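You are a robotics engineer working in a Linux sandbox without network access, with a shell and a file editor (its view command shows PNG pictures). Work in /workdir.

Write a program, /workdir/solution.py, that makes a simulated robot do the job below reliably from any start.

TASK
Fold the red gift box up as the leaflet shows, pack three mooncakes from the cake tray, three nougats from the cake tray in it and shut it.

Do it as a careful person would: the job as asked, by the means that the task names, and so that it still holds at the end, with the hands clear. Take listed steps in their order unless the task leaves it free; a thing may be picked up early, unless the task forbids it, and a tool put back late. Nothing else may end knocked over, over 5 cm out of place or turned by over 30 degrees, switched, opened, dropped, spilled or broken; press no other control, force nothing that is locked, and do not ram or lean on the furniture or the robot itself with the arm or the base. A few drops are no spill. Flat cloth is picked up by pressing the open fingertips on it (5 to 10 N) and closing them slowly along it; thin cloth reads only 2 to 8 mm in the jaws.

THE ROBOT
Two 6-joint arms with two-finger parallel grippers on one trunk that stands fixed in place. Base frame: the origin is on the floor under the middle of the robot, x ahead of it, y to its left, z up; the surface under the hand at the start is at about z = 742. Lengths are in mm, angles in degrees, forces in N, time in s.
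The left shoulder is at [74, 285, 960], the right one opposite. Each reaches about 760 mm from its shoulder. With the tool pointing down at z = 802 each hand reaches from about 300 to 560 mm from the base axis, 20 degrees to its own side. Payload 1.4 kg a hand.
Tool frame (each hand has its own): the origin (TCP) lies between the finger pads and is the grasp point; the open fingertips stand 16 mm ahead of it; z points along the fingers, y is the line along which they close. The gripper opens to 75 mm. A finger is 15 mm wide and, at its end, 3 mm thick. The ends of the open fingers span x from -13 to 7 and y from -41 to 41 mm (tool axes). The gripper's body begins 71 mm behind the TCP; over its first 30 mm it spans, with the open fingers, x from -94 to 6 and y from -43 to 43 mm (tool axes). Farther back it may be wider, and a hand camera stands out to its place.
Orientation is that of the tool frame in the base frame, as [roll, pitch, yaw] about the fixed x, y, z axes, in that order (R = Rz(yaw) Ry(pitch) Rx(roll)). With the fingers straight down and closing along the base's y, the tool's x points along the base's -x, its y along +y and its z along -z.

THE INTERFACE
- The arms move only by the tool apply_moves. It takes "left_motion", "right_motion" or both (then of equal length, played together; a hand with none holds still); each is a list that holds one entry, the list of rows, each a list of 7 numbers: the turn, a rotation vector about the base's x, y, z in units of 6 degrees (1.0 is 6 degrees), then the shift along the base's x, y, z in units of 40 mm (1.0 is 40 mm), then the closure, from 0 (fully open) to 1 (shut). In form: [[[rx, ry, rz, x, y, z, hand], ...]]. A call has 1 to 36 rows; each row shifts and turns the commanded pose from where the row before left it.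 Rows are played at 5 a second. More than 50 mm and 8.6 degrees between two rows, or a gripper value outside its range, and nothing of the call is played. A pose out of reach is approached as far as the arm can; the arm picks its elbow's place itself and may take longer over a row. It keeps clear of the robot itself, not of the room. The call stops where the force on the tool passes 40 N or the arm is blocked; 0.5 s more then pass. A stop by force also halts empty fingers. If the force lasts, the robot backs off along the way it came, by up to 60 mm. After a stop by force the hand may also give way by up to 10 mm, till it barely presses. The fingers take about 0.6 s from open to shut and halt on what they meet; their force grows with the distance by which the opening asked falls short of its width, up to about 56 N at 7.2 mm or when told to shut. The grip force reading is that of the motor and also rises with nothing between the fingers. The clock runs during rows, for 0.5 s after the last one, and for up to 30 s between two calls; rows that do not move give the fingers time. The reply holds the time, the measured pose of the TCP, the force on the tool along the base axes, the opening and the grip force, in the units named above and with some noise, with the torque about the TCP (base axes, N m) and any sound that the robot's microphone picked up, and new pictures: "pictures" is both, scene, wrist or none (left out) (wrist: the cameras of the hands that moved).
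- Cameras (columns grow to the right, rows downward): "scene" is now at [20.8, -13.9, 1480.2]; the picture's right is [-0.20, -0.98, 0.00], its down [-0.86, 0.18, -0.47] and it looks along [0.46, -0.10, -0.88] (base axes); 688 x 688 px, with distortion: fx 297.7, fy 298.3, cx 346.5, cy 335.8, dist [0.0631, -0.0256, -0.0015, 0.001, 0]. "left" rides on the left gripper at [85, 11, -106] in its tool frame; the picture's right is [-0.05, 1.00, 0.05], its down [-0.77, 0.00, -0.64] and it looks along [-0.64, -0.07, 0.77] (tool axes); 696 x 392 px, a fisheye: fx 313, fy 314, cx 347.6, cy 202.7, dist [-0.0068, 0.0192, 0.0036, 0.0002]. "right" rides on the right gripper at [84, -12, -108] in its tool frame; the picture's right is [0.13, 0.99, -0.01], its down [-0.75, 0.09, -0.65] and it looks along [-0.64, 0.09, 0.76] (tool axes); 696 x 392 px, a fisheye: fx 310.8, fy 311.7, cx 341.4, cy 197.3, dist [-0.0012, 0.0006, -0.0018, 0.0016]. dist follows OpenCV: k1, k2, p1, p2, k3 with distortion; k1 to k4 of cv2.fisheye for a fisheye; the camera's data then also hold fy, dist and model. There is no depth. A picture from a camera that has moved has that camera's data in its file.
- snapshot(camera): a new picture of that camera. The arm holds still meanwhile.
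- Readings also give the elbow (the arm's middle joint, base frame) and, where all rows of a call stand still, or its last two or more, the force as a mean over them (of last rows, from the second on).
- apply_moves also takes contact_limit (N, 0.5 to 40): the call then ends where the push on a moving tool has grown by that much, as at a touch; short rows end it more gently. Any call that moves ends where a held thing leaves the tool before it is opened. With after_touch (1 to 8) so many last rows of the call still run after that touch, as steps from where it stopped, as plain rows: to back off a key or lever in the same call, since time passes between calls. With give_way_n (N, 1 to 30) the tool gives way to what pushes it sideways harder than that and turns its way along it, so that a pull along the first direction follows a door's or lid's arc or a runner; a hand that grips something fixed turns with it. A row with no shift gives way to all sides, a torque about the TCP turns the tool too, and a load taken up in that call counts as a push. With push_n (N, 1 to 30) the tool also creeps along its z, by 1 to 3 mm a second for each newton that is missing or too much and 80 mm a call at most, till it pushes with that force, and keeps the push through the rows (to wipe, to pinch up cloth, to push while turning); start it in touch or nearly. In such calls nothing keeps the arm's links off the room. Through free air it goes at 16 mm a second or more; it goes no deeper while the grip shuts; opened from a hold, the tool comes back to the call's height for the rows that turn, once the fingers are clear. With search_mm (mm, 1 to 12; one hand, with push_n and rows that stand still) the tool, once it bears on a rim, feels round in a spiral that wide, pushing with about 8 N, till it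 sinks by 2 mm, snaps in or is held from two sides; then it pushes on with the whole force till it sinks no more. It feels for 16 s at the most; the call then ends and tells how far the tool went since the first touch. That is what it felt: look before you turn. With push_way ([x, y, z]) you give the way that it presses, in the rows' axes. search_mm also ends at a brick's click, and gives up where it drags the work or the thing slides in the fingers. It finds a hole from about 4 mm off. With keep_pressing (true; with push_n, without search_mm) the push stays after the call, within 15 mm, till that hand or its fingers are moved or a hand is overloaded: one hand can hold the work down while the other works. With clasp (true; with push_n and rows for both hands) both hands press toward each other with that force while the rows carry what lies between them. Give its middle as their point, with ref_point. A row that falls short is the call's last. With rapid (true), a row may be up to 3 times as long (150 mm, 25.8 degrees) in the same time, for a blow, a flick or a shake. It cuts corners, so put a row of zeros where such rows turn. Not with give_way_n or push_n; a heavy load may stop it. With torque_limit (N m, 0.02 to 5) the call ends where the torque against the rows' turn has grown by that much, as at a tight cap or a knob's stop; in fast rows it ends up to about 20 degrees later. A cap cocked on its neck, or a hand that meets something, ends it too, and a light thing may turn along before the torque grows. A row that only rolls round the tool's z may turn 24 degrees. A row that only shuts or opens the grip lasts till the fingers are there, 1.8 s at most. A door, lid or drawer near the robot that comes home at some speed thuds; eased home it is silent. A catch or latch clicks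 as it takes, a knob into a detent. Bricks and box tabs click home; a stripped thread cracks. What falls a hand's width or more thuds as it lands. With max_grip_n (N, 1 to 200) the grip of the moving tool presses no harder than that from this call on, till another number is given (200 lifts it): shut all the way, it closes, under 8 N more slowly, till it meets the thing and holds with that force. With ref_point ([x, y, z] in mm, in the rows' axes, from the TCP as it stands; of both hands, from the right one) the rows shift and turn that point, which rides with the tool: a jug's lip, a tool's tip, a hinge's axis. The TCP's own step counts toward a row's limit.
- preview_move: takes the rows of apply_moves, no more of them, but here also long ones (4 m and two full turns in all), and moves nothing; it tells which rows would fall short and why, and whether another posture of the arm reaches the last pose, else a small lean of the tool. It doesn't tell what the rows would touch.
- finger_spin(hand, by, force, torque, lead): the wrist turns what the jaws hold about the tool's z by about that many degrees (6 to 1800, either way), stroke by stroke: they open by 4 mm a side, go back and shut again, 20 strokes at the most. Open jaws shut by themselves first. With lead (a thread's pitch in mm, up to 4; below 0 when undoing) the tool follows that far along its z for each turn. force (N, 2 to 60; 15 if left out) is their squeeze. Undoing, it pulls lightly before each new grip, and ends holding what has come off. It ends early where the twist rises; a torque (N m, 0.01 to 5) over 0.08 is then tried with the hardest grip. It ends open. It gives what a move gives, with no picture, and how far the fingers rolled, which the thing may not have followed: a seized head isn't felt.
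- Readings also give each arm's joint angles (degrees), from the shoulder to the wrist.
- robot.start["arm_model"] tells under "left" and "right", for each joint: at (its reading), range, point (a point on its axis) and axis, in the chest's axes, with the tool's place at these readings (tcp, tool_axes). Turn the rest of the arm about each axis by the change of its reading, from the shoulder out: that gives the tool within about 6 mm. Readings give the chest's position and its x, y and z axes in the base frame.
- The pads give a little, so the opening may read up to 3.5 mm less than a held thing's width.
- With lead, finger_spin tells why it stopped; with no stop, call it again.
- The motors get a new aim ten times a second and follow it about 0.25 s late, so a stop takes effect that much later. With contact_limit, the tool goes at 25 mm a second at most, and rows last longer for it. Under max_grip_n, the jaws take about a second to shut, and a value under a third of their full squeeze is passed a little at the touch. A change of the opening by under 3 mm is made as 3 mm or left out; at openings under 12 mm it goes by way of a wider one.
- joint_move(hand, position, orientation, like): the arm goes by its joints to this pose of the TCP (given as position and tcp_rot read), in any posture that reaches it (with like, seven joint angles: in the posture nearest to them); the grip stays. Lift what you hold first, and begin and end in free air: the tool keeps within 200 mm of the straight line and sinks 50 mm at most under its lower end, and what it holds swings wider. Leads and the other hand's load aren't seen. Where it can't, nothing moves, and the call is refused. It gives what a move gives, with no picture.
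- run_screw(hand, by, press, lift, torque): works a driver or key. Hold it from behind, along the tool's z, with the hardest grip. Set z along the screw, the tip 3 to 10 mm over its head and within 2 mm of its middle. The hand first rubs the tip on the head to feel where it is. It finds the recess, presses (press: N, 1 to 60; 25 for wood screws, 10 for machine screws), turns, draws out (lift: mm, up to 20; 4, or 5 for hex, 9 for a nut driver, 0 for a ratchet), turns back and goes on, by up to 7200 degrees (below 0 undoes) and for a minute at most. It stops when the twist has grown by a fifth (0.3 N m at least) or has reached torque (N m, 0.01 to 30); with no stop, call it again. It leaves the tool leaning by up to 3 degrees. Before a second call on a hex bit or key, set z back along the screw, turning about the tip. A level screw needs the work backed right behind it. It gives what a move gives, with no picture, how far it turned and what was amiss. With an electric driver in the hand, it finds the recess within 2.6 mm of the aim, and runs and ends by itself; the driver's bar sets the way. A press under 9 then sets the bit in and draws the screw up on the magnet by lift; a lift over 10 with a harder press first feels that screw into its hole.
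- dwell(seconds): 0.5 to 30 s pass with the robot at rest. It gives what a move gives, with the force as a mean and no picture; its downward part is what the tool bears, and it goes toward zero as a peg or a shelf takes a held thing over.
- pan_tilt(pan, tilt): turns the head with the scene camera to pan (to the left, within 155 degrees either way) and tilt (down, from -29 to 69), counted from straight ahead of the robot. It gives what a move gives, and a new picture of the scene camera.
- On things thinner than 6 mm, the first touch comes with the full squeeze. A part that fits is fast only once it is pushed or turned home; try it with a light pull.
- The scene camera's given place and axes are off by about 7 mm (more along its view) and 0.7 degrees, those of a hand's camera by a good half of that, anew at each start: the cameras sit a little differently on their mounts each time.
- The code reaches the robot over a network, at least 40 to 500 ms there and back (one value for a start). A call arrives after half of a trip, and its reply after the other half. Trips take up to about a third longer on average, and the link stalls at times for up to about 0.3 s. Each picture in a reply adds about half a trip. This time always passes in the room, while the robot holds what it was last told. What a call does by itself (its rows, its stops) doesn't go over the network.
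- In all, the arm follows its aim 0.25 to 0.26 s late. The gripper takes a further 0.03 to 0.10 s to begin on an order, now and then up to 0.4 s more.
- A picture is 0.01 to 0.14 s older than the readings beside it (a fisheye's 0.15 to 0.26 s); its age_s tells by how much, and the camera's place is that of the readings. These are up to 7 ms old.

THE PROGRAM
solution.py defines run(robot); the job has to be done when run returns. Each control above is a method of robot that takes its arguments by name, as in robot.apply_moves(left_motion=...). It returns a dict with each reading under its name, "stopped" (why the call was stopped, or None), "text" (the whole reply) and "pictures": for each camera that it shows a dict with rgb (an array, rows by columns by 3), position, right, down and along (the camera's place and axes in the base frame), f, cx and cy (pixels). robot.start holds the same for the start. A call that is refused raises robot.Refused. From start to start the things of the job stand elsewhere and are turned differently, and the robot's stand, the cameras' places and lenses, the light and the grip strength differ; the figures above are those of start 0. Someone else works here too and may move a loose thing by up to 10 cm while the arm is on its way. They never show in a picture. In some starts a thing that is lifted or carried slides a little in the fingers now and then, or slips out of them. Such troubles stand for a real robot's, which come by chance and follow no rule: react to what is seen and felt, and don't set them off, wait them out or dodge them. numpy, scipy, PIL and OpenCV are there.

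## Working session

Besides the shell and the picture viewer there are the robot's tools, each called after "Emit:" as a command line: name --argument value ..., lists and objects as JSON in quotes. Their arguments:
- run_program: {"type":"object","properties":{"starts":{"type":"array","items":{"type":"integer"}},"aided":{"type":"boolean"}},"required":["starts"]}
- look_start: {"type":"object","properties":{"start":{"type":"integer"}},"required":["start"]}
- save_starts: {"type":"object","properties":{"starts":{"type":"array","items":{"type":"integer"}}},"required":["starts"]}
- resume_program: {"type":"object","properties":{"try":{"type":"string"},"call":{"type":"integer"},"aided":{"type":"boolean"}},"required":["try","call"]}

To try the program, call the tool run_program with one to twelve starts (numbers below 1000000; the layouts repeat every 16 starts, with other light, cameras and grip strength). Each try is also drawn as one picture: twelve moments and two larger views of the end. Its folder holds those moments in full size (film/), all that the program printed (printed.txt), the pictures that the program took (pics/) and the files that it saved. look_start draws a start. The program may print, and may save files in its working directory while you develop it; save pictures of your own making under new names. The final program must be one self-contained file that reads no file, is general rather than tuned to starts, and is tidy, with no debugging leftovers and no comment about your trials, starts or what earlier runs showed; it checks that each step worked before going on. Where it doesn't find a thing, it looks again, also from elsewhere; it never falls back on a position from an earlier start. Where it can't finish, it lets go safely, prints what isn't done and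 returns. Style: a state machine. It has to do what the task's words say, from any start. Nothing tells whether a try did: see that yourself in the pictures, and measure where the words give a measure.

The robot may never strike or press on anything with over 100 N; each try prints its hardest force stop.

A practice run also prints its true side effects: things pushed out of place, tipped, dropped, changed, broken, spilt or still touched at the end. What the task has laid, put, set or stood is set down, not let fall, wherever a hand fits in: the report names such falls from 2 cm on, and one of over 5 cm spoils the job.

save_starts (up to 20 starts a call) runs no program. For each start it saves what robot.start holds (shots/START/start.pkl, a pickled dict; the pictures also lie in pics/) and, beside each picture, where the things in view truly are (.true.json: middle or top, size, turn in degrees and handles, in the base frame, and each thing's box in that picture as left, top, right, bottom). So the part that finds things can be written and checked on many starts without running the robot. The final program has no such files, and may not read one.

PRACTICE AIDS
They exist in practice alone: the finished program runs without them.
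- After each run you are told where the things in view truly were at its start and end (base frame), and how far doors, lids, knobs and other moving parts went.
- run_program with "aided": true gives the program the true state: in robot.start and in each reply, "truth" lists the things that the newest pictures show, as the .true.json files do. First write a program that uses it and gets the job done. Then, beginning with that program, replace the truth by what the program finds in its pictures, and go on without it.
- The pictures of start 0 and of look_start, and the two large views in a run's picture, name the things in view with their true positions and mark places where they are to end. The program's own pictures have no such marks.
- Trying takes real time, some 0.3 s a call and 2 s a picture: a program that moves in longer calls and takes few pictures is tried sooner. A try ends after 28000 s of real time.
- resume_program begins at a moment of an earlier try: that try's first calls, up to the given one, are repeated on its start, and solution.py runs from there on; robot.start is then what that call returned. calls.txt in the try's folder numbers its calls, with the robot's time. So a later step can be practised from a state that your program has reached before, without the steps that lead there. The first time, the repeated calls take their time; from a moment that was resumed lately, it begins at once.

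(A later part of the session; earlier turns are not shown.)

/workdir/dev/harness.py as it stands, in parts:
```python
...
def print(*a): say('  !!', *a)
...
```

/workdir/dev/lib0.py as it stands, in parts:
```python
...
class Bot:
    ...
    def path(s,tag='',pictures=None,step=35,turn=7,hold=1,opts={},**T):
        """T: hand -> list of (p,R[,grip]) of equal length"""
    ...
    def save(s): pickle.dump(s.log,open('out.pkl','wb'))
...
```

```bash
cd /workdir && sed -n 150,420p src/g_job.py; for s in 200 205; do ls runs/107_start$s/pics | grep png | tail -50 | tr '\n' ' '; echo; done; python -c "
from PIL import Image
import glob
print(Image.open(sorted(glob.glob('runs/107_start200/film/*'))[-1]).size)"
```

```text
        self.survey(names[0], any_angle(names[0]))
        return "crease lid"

    def raise_back(self):
        angles = self.belief.angles
        if angles["back wall"] > 16:
            return "find cakes"
        grip, _ = self.team_up(hoisting(angles), packing(self.belief.box, self.server), shutting({**angles, "back wall": 27}))
        self.stroke([on_wing(*grip, angles["back wall"], 40)])
        self.move(10, 5, dict(max_grip_n=15), **{self.actor: [on_wing(*grip, angles["back wall"], 0)]})
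        for angle in range(10, 71, 15):
            self.stroke([on_wing(*grip, angle, 0, 1)])
        self.belief.expect_fold("back wall", 27)
        self.arms.wait(6)
        self.stroke([on_wing(*grip, 55, 0, 0.5), on_wing(*grip, 34, 0)])
        end = on_wing(*grip, 34, 40)
        self.move(10, 3, dict(max_grip_n=200), **{self.actor: [end]})
        self.stroke([Goal(shifted(end.pose, (0, -25, 50)))], 20)
        self.lift(self.holder)
        self.survey("back wall", LIDS)
        return "raise back"

    def missing(self):
        return [kind for kind in KINDS if sum(cake.kind == kind for cake in self.packed) < PER_KIND]

    def wanted(self):
        return [cake for cake in self.cakes if cake.kind in self.missing()]

    def strays(self):
        return [cake for cake in self.wanted() if all(length(cake.foot - known.foot) > 30 for known in self.settled)]

    def find_cakes(self):
        self.make_room(packing(self.belief.box, self.server), shutting(self.belief.angles))
        self.see_tray(self.overview(self.visits[self.state]))
        for point in (self.supply, *(self.belief.box[:3, 3] + ahead * X for ahead in (0, 130, -80))):
            if not self.wanted():
                self.see_cakes(self.view_from_above(point))
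        if not self.wanted():
            raise Trouble("no more cakes are in sight")
        return "take cake"

    def settle_cake(self):
        """A cake may stand on edge, lean or lie cramped; then a fingertip on its top draws it to where there is room."""
        arms, hand, stray = self.arms, self.server, self.strays()[0]
        upright = fit_cake(self.hide_packed(self.view_from_above(stray.foot)), stray._replace(size=CAKE_SIZE), 20, 5, 90)
        others = [cake for cake in self.cakes if cake is not stray]
        around = np.r_[self.room_for_hand.obstacles, rim_balls(self.tray), cake_balls(others),
                       balls_at(apply(self.belief.box, cake_balls(self.packed)[:, :3]), 8)]

        def room(shift):
            balls = cake_balls([stray._replace(foot=upright.foot + shift)])
            inward = length(upright.foot - self.supply) - length(upright.foot + shift - self.supply)
            return min(gap(balls, around), inset(self.table, balls[:, :3]).min(), 20) + 0.12 * inward

        press = self.choose(Work(Ways(probes(upright.foot), hands=[hand])), np.eye(4), self.room_for_hand)[hand].goals[0]
        self.serve(raised(press, 25).pose)
        arms.move(10, 6, **{hand: [Goal(raised(press, 25).pose, 0)]})
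        shifts = 40 * heading(upright.yaw + np.arange(90, 450, 45))
        cramped = room(0) < min(max(map(room, shifts)) - 10, 6)
        height = arms.feel(42 if cramped else 26, **{hand: press}).get(hand)
        if height is None or height < -27:  # it lies flat
            self.settled = [*self.settled, stray]
        if height is not None:
            shift = max(shifts[::4] if height > -12 else shifts, key=room)
            press = raised(press, height)
            arms.move(4, 2, **{hand: [press, press._replace(pose=shifted(press.pose, 1.2 * shift))]})
            self.cakes = [*others, stray._replace(foot=upright.foot + shift)]
        self.lift(hand)
        return "take cake"

    def take_cake(self):
        arms, hand = self.arms, self.server
        if not self.missing():
            return "shut lid"
        if self.wanted():
            self.see_cakes(self.view_from_above(np.mean([cake.foot for cake in self.wanted()], 0)))
        if not self.wanted():
            return "find cakes"
        self.settled = self.cakes if self.settled is None else self.settled
        if self.strays():
            return "settle cake"
        self.settled = []
        grips = Ways(cake_grips(self.cakes, self.missing(), self.tray, self.belief.box, hand), hands=[hand])
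        cake, yaw = self.choose(Work(grips), np.eye(4), self.room_for_hand)[hand].choice
        self.settled = self.cakes = [known for known in self.cakes if known is not cake]
        self.serve(at_cake(cake.foot, yaw, 50, OPEN).pose)
        view = self.look(hand)
        view.clear[:] = 1  # the open fingers hide nothing of the cake, so what is dark around it is shadow
        seen = fit_cake(self.hide_packed(view), cake._replace(size=CAKE_SIZE), 30, spill=1.2)
        if seen.match < 0.4 or abs(wrapped(seen.yaw - yaw, 90)) > 20:
            return "find cakes"
        at = partial(at_cake, seen.foot, yaw + wrapped(seen.yaw - yaw, 90))
        arms.move(15, 1, **{hand: [at(30, seen.size + 15)]})
        height = arms.touch(**{hand: at(3, None)})[hand] + 1.5 + GRIP_HEIGHT
        arms.move(10, 6, dict(max_grip_n=CAKE_GRIP), **{hand: [at(height, None), at(height, None), at(height, 0)]})
        if abs(arms.width(hand) - CAKE_SIZE) > 9:
            arms.move(10, 3, **{hand: [at(height, seen.size + 15)]})
            raise Trouble("the fingers did not close on the cake")
        self.carried, self.source = seen._replace(size=arms.width(hand) + 1), at(height, 0)
        arms.move(12, **{hand: [at(height + 32, 0)]})
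        return "place cake"

    def place_cake(self):
        arms, hand, cake = self.arms, self.server, self.carried
        if not arms.carries(hand):
            return "find cakes"
        ahead = np.sign(self.belief.box[0, 0]) * X
        place = cell(cake.kind, (1 - sum(known.kind == cake.kind for known in self.packed)) * (cake.size + 3) * ahead[0])
        self.serve(self.belief.box @ at_cake(place, bearing(ahead), 70, 0).pose)
        view, = self.glance(hand)
        held = fit_cake(self.belief.place(view), cake._replace(foot=arms.tip(hand) - GRIP_HEIGHT * Z), 12, 0.5)
        if not arms.carries(hand):
            raise Trouble("the cake has slipped out")
        offset = (held.foot - arms.tip(hand)) @ self.belief.box[:3, 0] * X * (held.match > 0.1)
        self.move(10, 1, **{hand: [at_cake(place - offset - back * ahead, bearing(ahead), GRIP_HEIGHT + height, 0)
                                   for back, height in ((6, 55), (6, 12), (6, 4), (0, 3), (0, 0.5))]})
        end = self.at_rest(hand)._replace(opening=arms.width(hand) + 8)
        self.move(8, 3, **{hand: [end]})
        self.move(15, **{hand: [raised(end, 70)]})
        seen = fit_cake(self.hide_packed(self.look(hand)), cake._replace(foot=apply(self.belief.box, place)), 6, 0.5)
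        if seen.match < 0.15:
            return "find cakes"
        self.packed.append(seen._replace(foot=place, yaw=0))
        return "take cake"

    def shut_lid(self):
        angles = self.belief.angles
        if is_shut(angles):
            return "clear box"
        place, guide = self.team_up(shutting(angles))
        guides = [on_ridge(*guide, *stage) for stage in GUIDE]
        self.stroke([on_lid(*place, angles["back wall"], angles["lid"], *stage) for stage in ((0, 12), (40, 8), (40,))], 15)
        for stage in SWING:
            self.stroke([on_lid(*place, *stage)], 15)
            self.check_lid_runs()
        self.arms.wait(4)
        self.move(6, 1, **{self.holder: [self.at_rest(self.holder), *guides[1:4]]})
        for stage in TUCK:
            self.move(8, **{self.actor: [on_lid(*place, *stage)]})
            self.check_lid_runs()
        self.move(10, **{self.holder: guides[4:]})
        for stage in (*SEAT, *((*SEAT[-1], 0, down) for down in (2, 5, 10))):
            self.move(8, 3, **{self.actor: [on_lid(*place, *stage)]})
        self.arms.wait(6)
        self.move(10, **{self.actor: [on_lid(*place, *SEAT[-1], room) for room in (1, 30)]})
        self.arms.wait(3)
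        for name in LIDS[0]:
            self.belief.expect_fold(name, 88)
        self.belief.find_folds([self.look("scene")], LIDS)
        self.survey("floor", LIDS)
        return "shut lid"

    def check_lid_runs(self):
        if self.arms.force(self.actor)[2] > 18:
            raise Trouble("the lid has caught on something")

    def clear_box(self):
        """Push the box out of the way by which the tray goes back; where the hands cannot, the tray nudges it aside."""
        if self.home is None:
            return "check lid"
        self.see_tray(self.overview(self.visits[self.state]))
        lane = np.concatenate([rim_balls(self.tray)[::2] + np.r_[share * (self.home[:3, 3] - self.supply), 0]
                               for share in np.linspace(0, 1, 8)])
        card = card_balls(self.belief.poses())
        if gap(card, lane) > 12 or self.visits[self.state] > 4:
            return "return tray"
        box, options = self.belief.box, []
        for normal, distance in product((X, Y, -X, -Y), range(20, 361, 20)):
            target = box @ frame(origin=distance * normal)
            moved = card + np.r_[(target - box)[:3, 3], 0]
            if inset(self.table, moved[:, :3]).min() > -20 and gap(moved, lane) > gap(card, lane):
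                options.append((0.1 * distance + 5 * max(30 - gap(moved, lane), 0), target))
        for _, target in sorted(options, key=lambda option: option[0]):
            if self.can_slide(box, target):
                self.slide(target, LIDS)
                return "shut lid"
        return "return tray"

    def return_tray(self):
        self.see_tray(self.view_from_above(self.supply))
        spin = wrapped(bearing(self.home[:, 0]) - bearing(self.tray.pose[:, 0]), 180)
        if length(self.home[:3, 3] - self.supply) < 25 and abs(spin) < 15:
            return "check lid"
        self.drag_tray(self.home[:3, 3], spin)
        return "return tray"

    def check_lid(self):
        self.survey("floor", LIDS)
        return "done" if is_shut(self.belief.angles) else "shut lid"

    def recover(self):
        """After a trouble: let go, look at the box afresh, and take up the state that was interrupted."""
        self.let_go()
        if self.setbacks > 1:
            for hand, pose in AWAY.items():
                with suppress(self.robot.Refused):
                    if self.arms.tip(hand)[2] < self.headroom - 20:
                        self.arms.escape(hand, within_reach(hand, shifted(self.arms.pose(hand), 100 * Z)))
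                    self.arms.escape(hand, within_reach(hand, pose))
            self.overview(self.setbacks + 1)
        if len(self.belief.mount) == len(HANDS):
            doubtful = {"raise sides": map(any_angle, SIDES), "tuck ears": map(any_angle, EARS), "raise front": [FRONTS],
                        "right sides": [FRONTS], "roll front": [FRONTS], "crease lid": map(any_angle, LID_PANELS),
                        "raise back": [LIDS], "shut lid": [LIDS], "clear box": [LIDS]}
            self.survey("floor", *doubtful.get(self.interrupted, []))
        if self.interrupted in ("clear tray", "return tray"):
            self.see_tray(self.overview(self.visits[self.state]))
        return "place cake" if any(map(self.arms.carries, HANDS)) else self.interrupted

    def step(self):
        """Run the present state once."""
        self.visits[self.state] += 1
        if self.visits[self.state] > STATES[self.state].visits:
            self.state = "stuck"
            return
        if self.state != "recover":
            self.interrupted = self.state
        try:
            self.state, self.setbacks = STATES[self.state].act(self), 0
        except (Trouble, self.robot.Refused) as trouble:
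            print(f"{self.state}: {trouble}")
            self.state, self.setbacks = "recover", self.setbacks + 1

    def finish(self):
        """Put back a cake that is still carried, take the hands away, and say what is left undone."""
        try:
            for hand in filter(self.arms.carries, HANDS):
                self.arms.travel(self.headroom, **{hand: raised(self.source, 30)})
                self.arms.move(10, 3, **{hand: [self.source, self.source._replace(opening=self.carried.size + 12)]})
            self.go(max(self.headroom, 900), **AWAY)
        except (Trouble, self.robot.Refused) as trouble:
            print(f"finish: {trouble}")
        if self.state != "done":
            print("Not done:", ", ".join(list(STATES)[list(STATES).index(self.interrupted):-1]))


State = namedtuple("State", "act visits")
STATES = {
    "find box": State(Job.find_box, 4),
    "find tray": State(Job.find_tray, 4),
    "clear tray": State(Job.clear_tray, 5),
    "raise sides": State(Job.raise_sides, 12),
    "tuck ears": State(Job.tuck_ears, 12),
    "raise front": State(Job.raise_front, 9),
    "right sides": State(Job.right_sides, 4),
    "roll front": State(Job.roll_front, 7),
    "crease lid": State(Job.crease_lid, 16),
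    "raise back": State(Job.raise_back, 8),
    "find cakes": State(Job.find_cakes, 9),
    "settle cake": State(Job.settle_cake, 16),
    "take cake": State(Job.take_cake, 34),
    "place cake": State(Job.place_cake, 16),
    "shut lid": State(Job.shut_lid, 9),
    "clear box": State(Job.clear_box, 9),
    "return tray": State(Job.return_tray, 9),
    "check lid": State(Job.check_lid, 4),
    "recover": State(Job.recover, 20),
}


def run(robot):
    job = Job(robot)
    while job.state in STATES:
        job.step()
    job.finish()
662_scene.png 663_left.png 664_right.png 666_scene.png 667_scene.png 669_right.png 671_right.png 682_right.png 686_right.png 688_right.png 690_right.png 700_right.png 704_right.png 706_right.png 708_right.png 720_right.png 724_right.png 726_right.png 728_right.png 739_right.png 743_right.png 745_right.png 747_right.png 759_right.png 763_right.png 766_right.png 768_right.png 780_right.png 784_right.png 786_left.png 787_right.png 816_scene.png 818_scene.png 819_left.png 820_right.png 822_scene.png 823_scene.png 825_right.png 839_scene.png 840_left.png 841_right.png 843_scene.png 844_scene.png 846_right.png 848_right.png 864_right.png 866_right.png 868_scene.png 869_left.png 870_right.png 
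574_scene.png 575_scene.png 577_right.png 579_right.png 591_right.png 595_right.png 597_right.png 599_right.png 612_right.png 616_right.png 618_right.png 620_right.png 634_right.png 638_right.png 640_right.png 642_right.png 657_scene.png 658_left.png 659_right.png 661_scene.png 662_scene.png 664_right.png 666_right.png 690_right.png 692_right.png 706_right.png 711_right.png 713_right.png 715_right.png 726_right.png 730_right.png 732_right.png 734_right.png 745_right.png 749_right.png 752_left.png 753_right.png 781_scene.png 783_scene.png 784_left.png 785_right.png 787_scene.png 788_scene.png 790_right.png 792_right.png 809_right.png 811_right.png 813_scene.png 814_left.png 815_right.png 
(640, 400)
```

```bash
cd /workdir && cat > dev/ver.py <<'E'
"""montages for a final-build run: last wrist view before the lid goes down; last wrist views"""
import sys,glob,os,json,numpy as np,cv2
from PIL import Image,ImageDraw
run=sys.argv[1]
ds=sorted(glob.glob(f'runs/{run}_start*'))
A=[];B=[];Cc=[]
def lab(im,t):
    ImageDraw.Draw(im).text((3,3),t,fill=(255,255,0)); return im
def redbox(im,half):
    a=np.asarray(im).astype(float)
    m=((a[...,0]>1.9*a[...,1])&(a[...,0]>1.9*a[...,2])&(a[...,0]>50)).astype(np.uint8)
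    m=cv2.morphologyEx(m,cv2.MORPH_CLOSE,np.ones((7,7)))
    n,l,s,c=cv2.connectedComponentsWithStats(m)
    k=1+np.argmax(s[1:,4]); x,y=c[k]
    return im.crop((int(x-half),int(y-half),int(x+half),int(y+half)))
for d in ds:
    p=sorted(glob.glob(d+'/pics/*.png'),key=lambda f:int(os.path.basename(f).split('_')[0]))
    n=[int(os.path.basename(f).split('_')[0]) for f in p]
    # last gap of >=24 calls that ends in a scene picture = shutting the lid
    ks=[i for i in range(len(p)-1) if n[i+1]-n[i]>=24 and 'scene' in p[i+1]]
    k=ks[-1]
    t=d[-3:]
    A.append(lab(Image.open(p[k-2]).convert('RGB').crop((130,0,560,330)),t+' '+os.path.basename(p[k-2])))
    sc=[f for f in p if 'scene' in f][-1]
    row=[lab(redbox(Image.open(f).convert('RGB'),h).resize((260,260),Image.LANCZOS),t+' '+os.path.basename(f)) for f,h in ((sc,60),(p[-2],110),(p[-1],110))]
    im=Image.new('RGB',(780,260))
    for i,r in enumerate(row): im.paste(r,(260*i,0))
    B.append(im)
def grid(L,c,f):
    w,h=L[0].size
    im=Image.new('RGB',(w*c,h*((len(L)+c-1)//c)))
    for i,x in enumerate(L): im.paste(x,(w*(i%c),h*(i//c)))
    im.save(f)
grid(A,4,'tmp/a.png');grid(B,2,'tmp/b.png')
E
python dev/ver.py 107
```

```text
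(no output)
```

View /workdir/tmp/a.png

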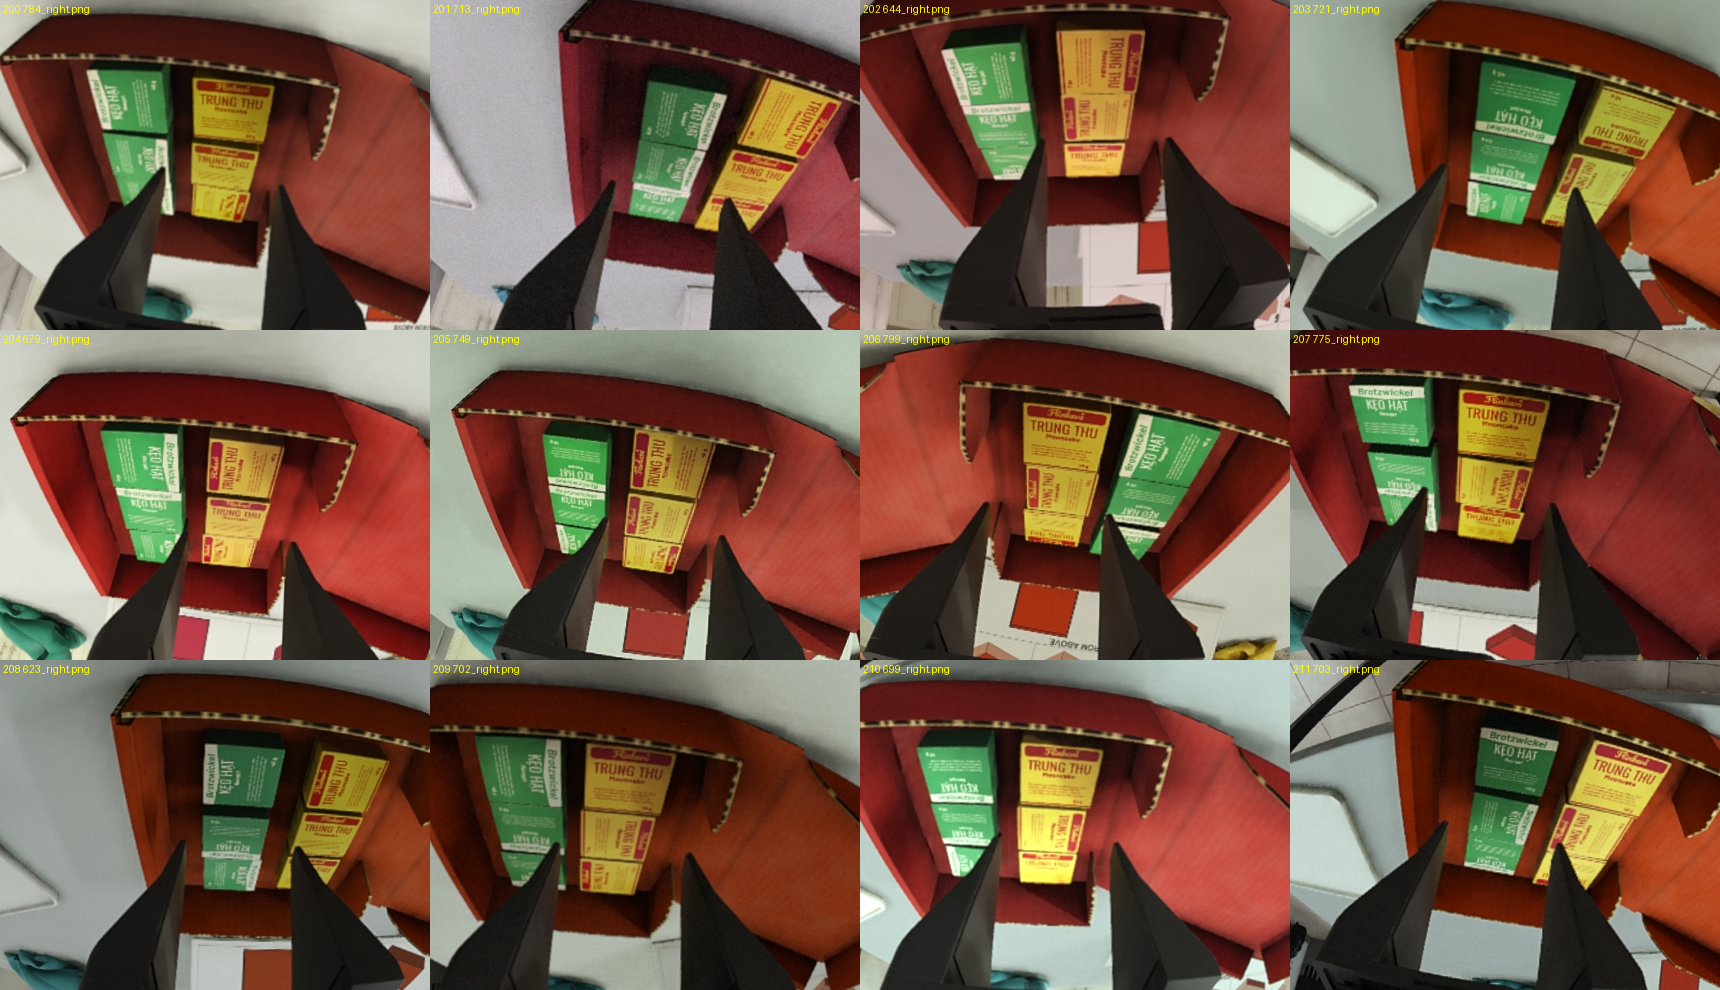

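View /workdir/tmp/b.png

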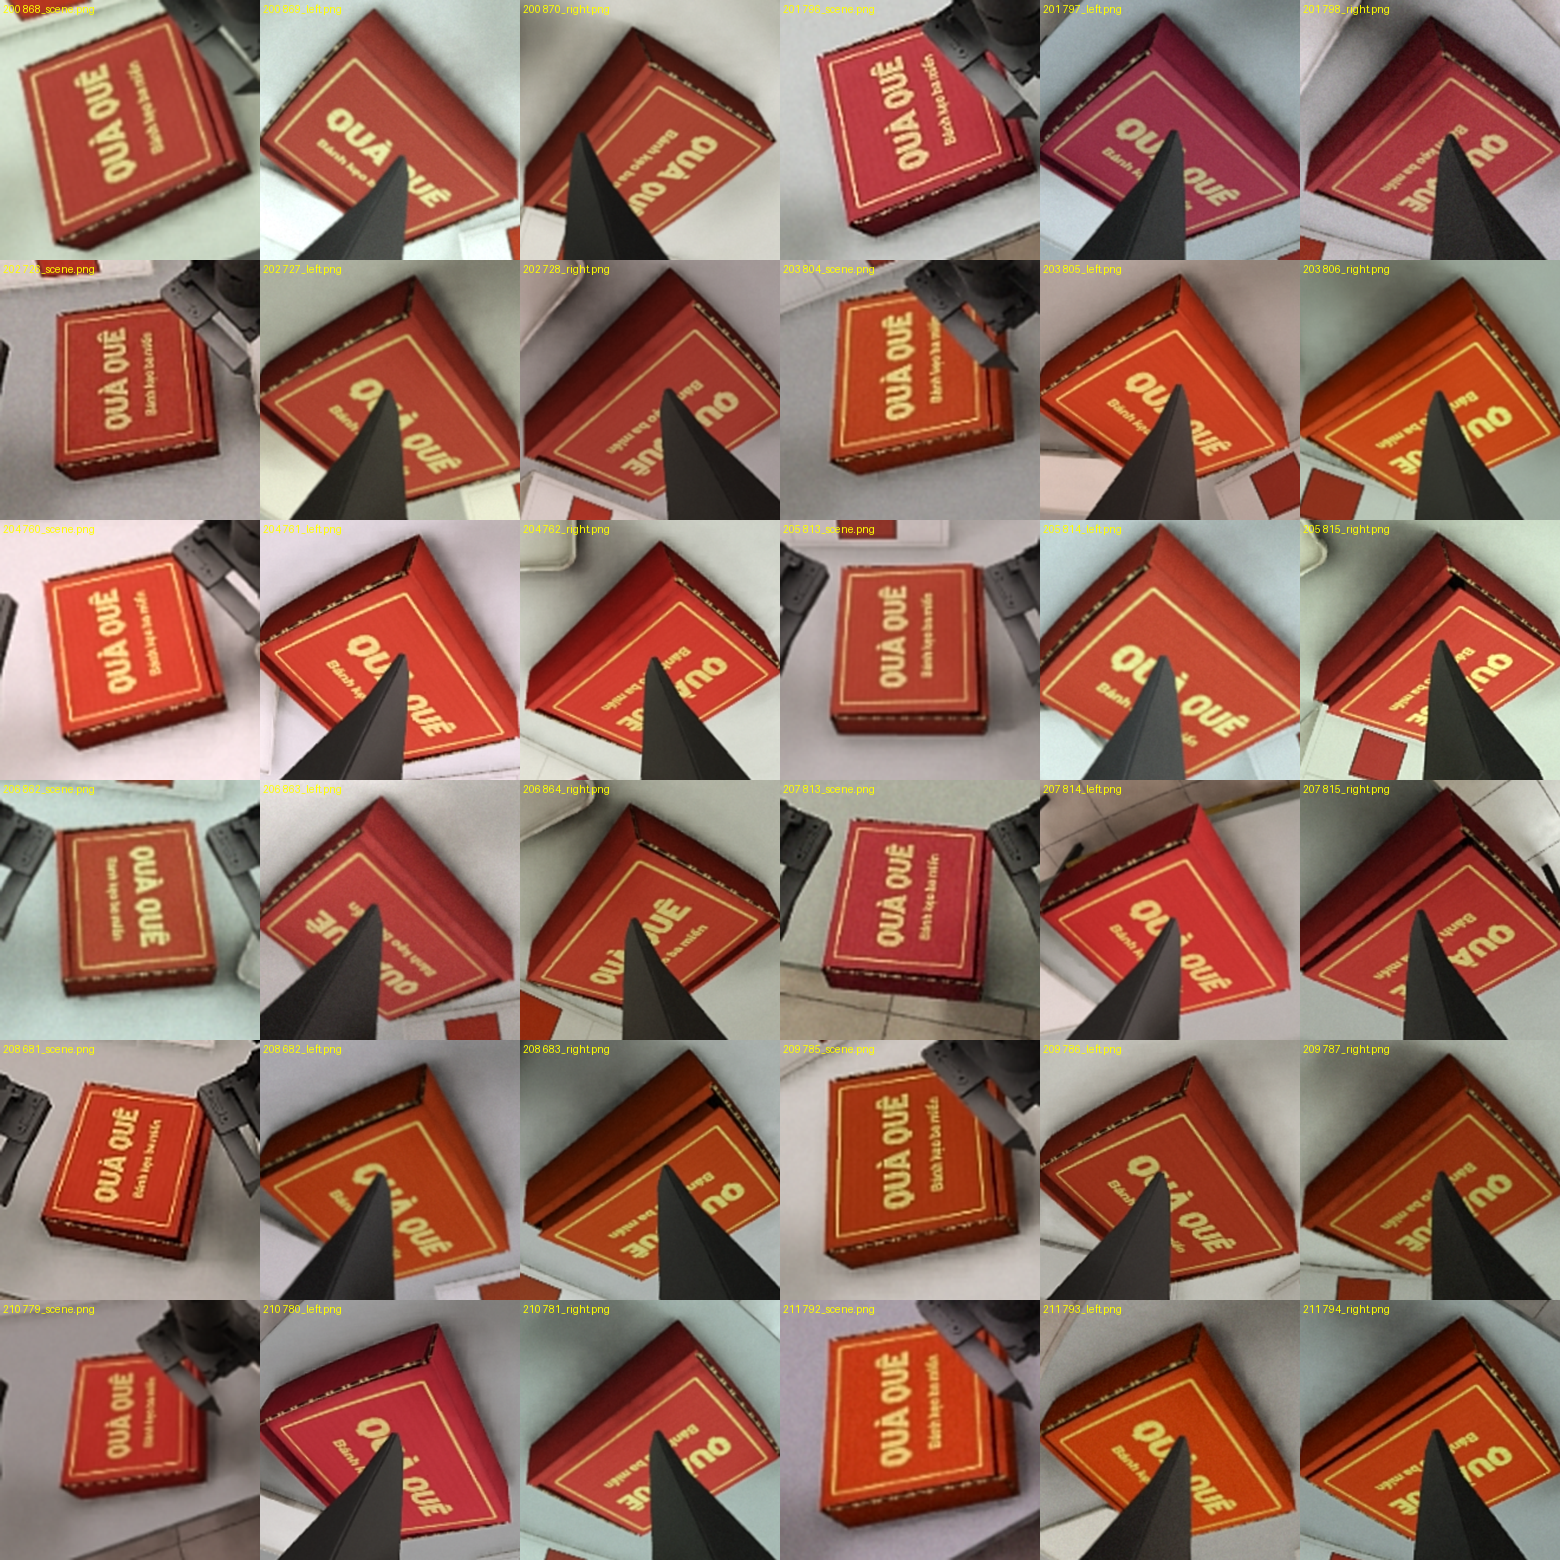

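```bash
cd /workdir && cat > dev/ver2.py <<'E'
import sys,glob
from PIL import Image,ImageDraw
ds=sorted(glob.glob(f'runs/{sys.argv[1]}_start*'))
im=Image.new('RGB',(1600,1200))
for i,d in enumerate(ds):
    x=Image.open(sorted(glob.glob(d+'/film/*'))[-1]).convert('RGB').crop((120,0,520,400))
    ImageDraw.Draw(x).text((3,3),d[-3:],fill=(255,0,255))
    im.paste(x,(400*(i%4),400*(i//4)))
im.save('tmp/a.png')
E
python dev/ver2.py 107
```

```text
(no output)
```

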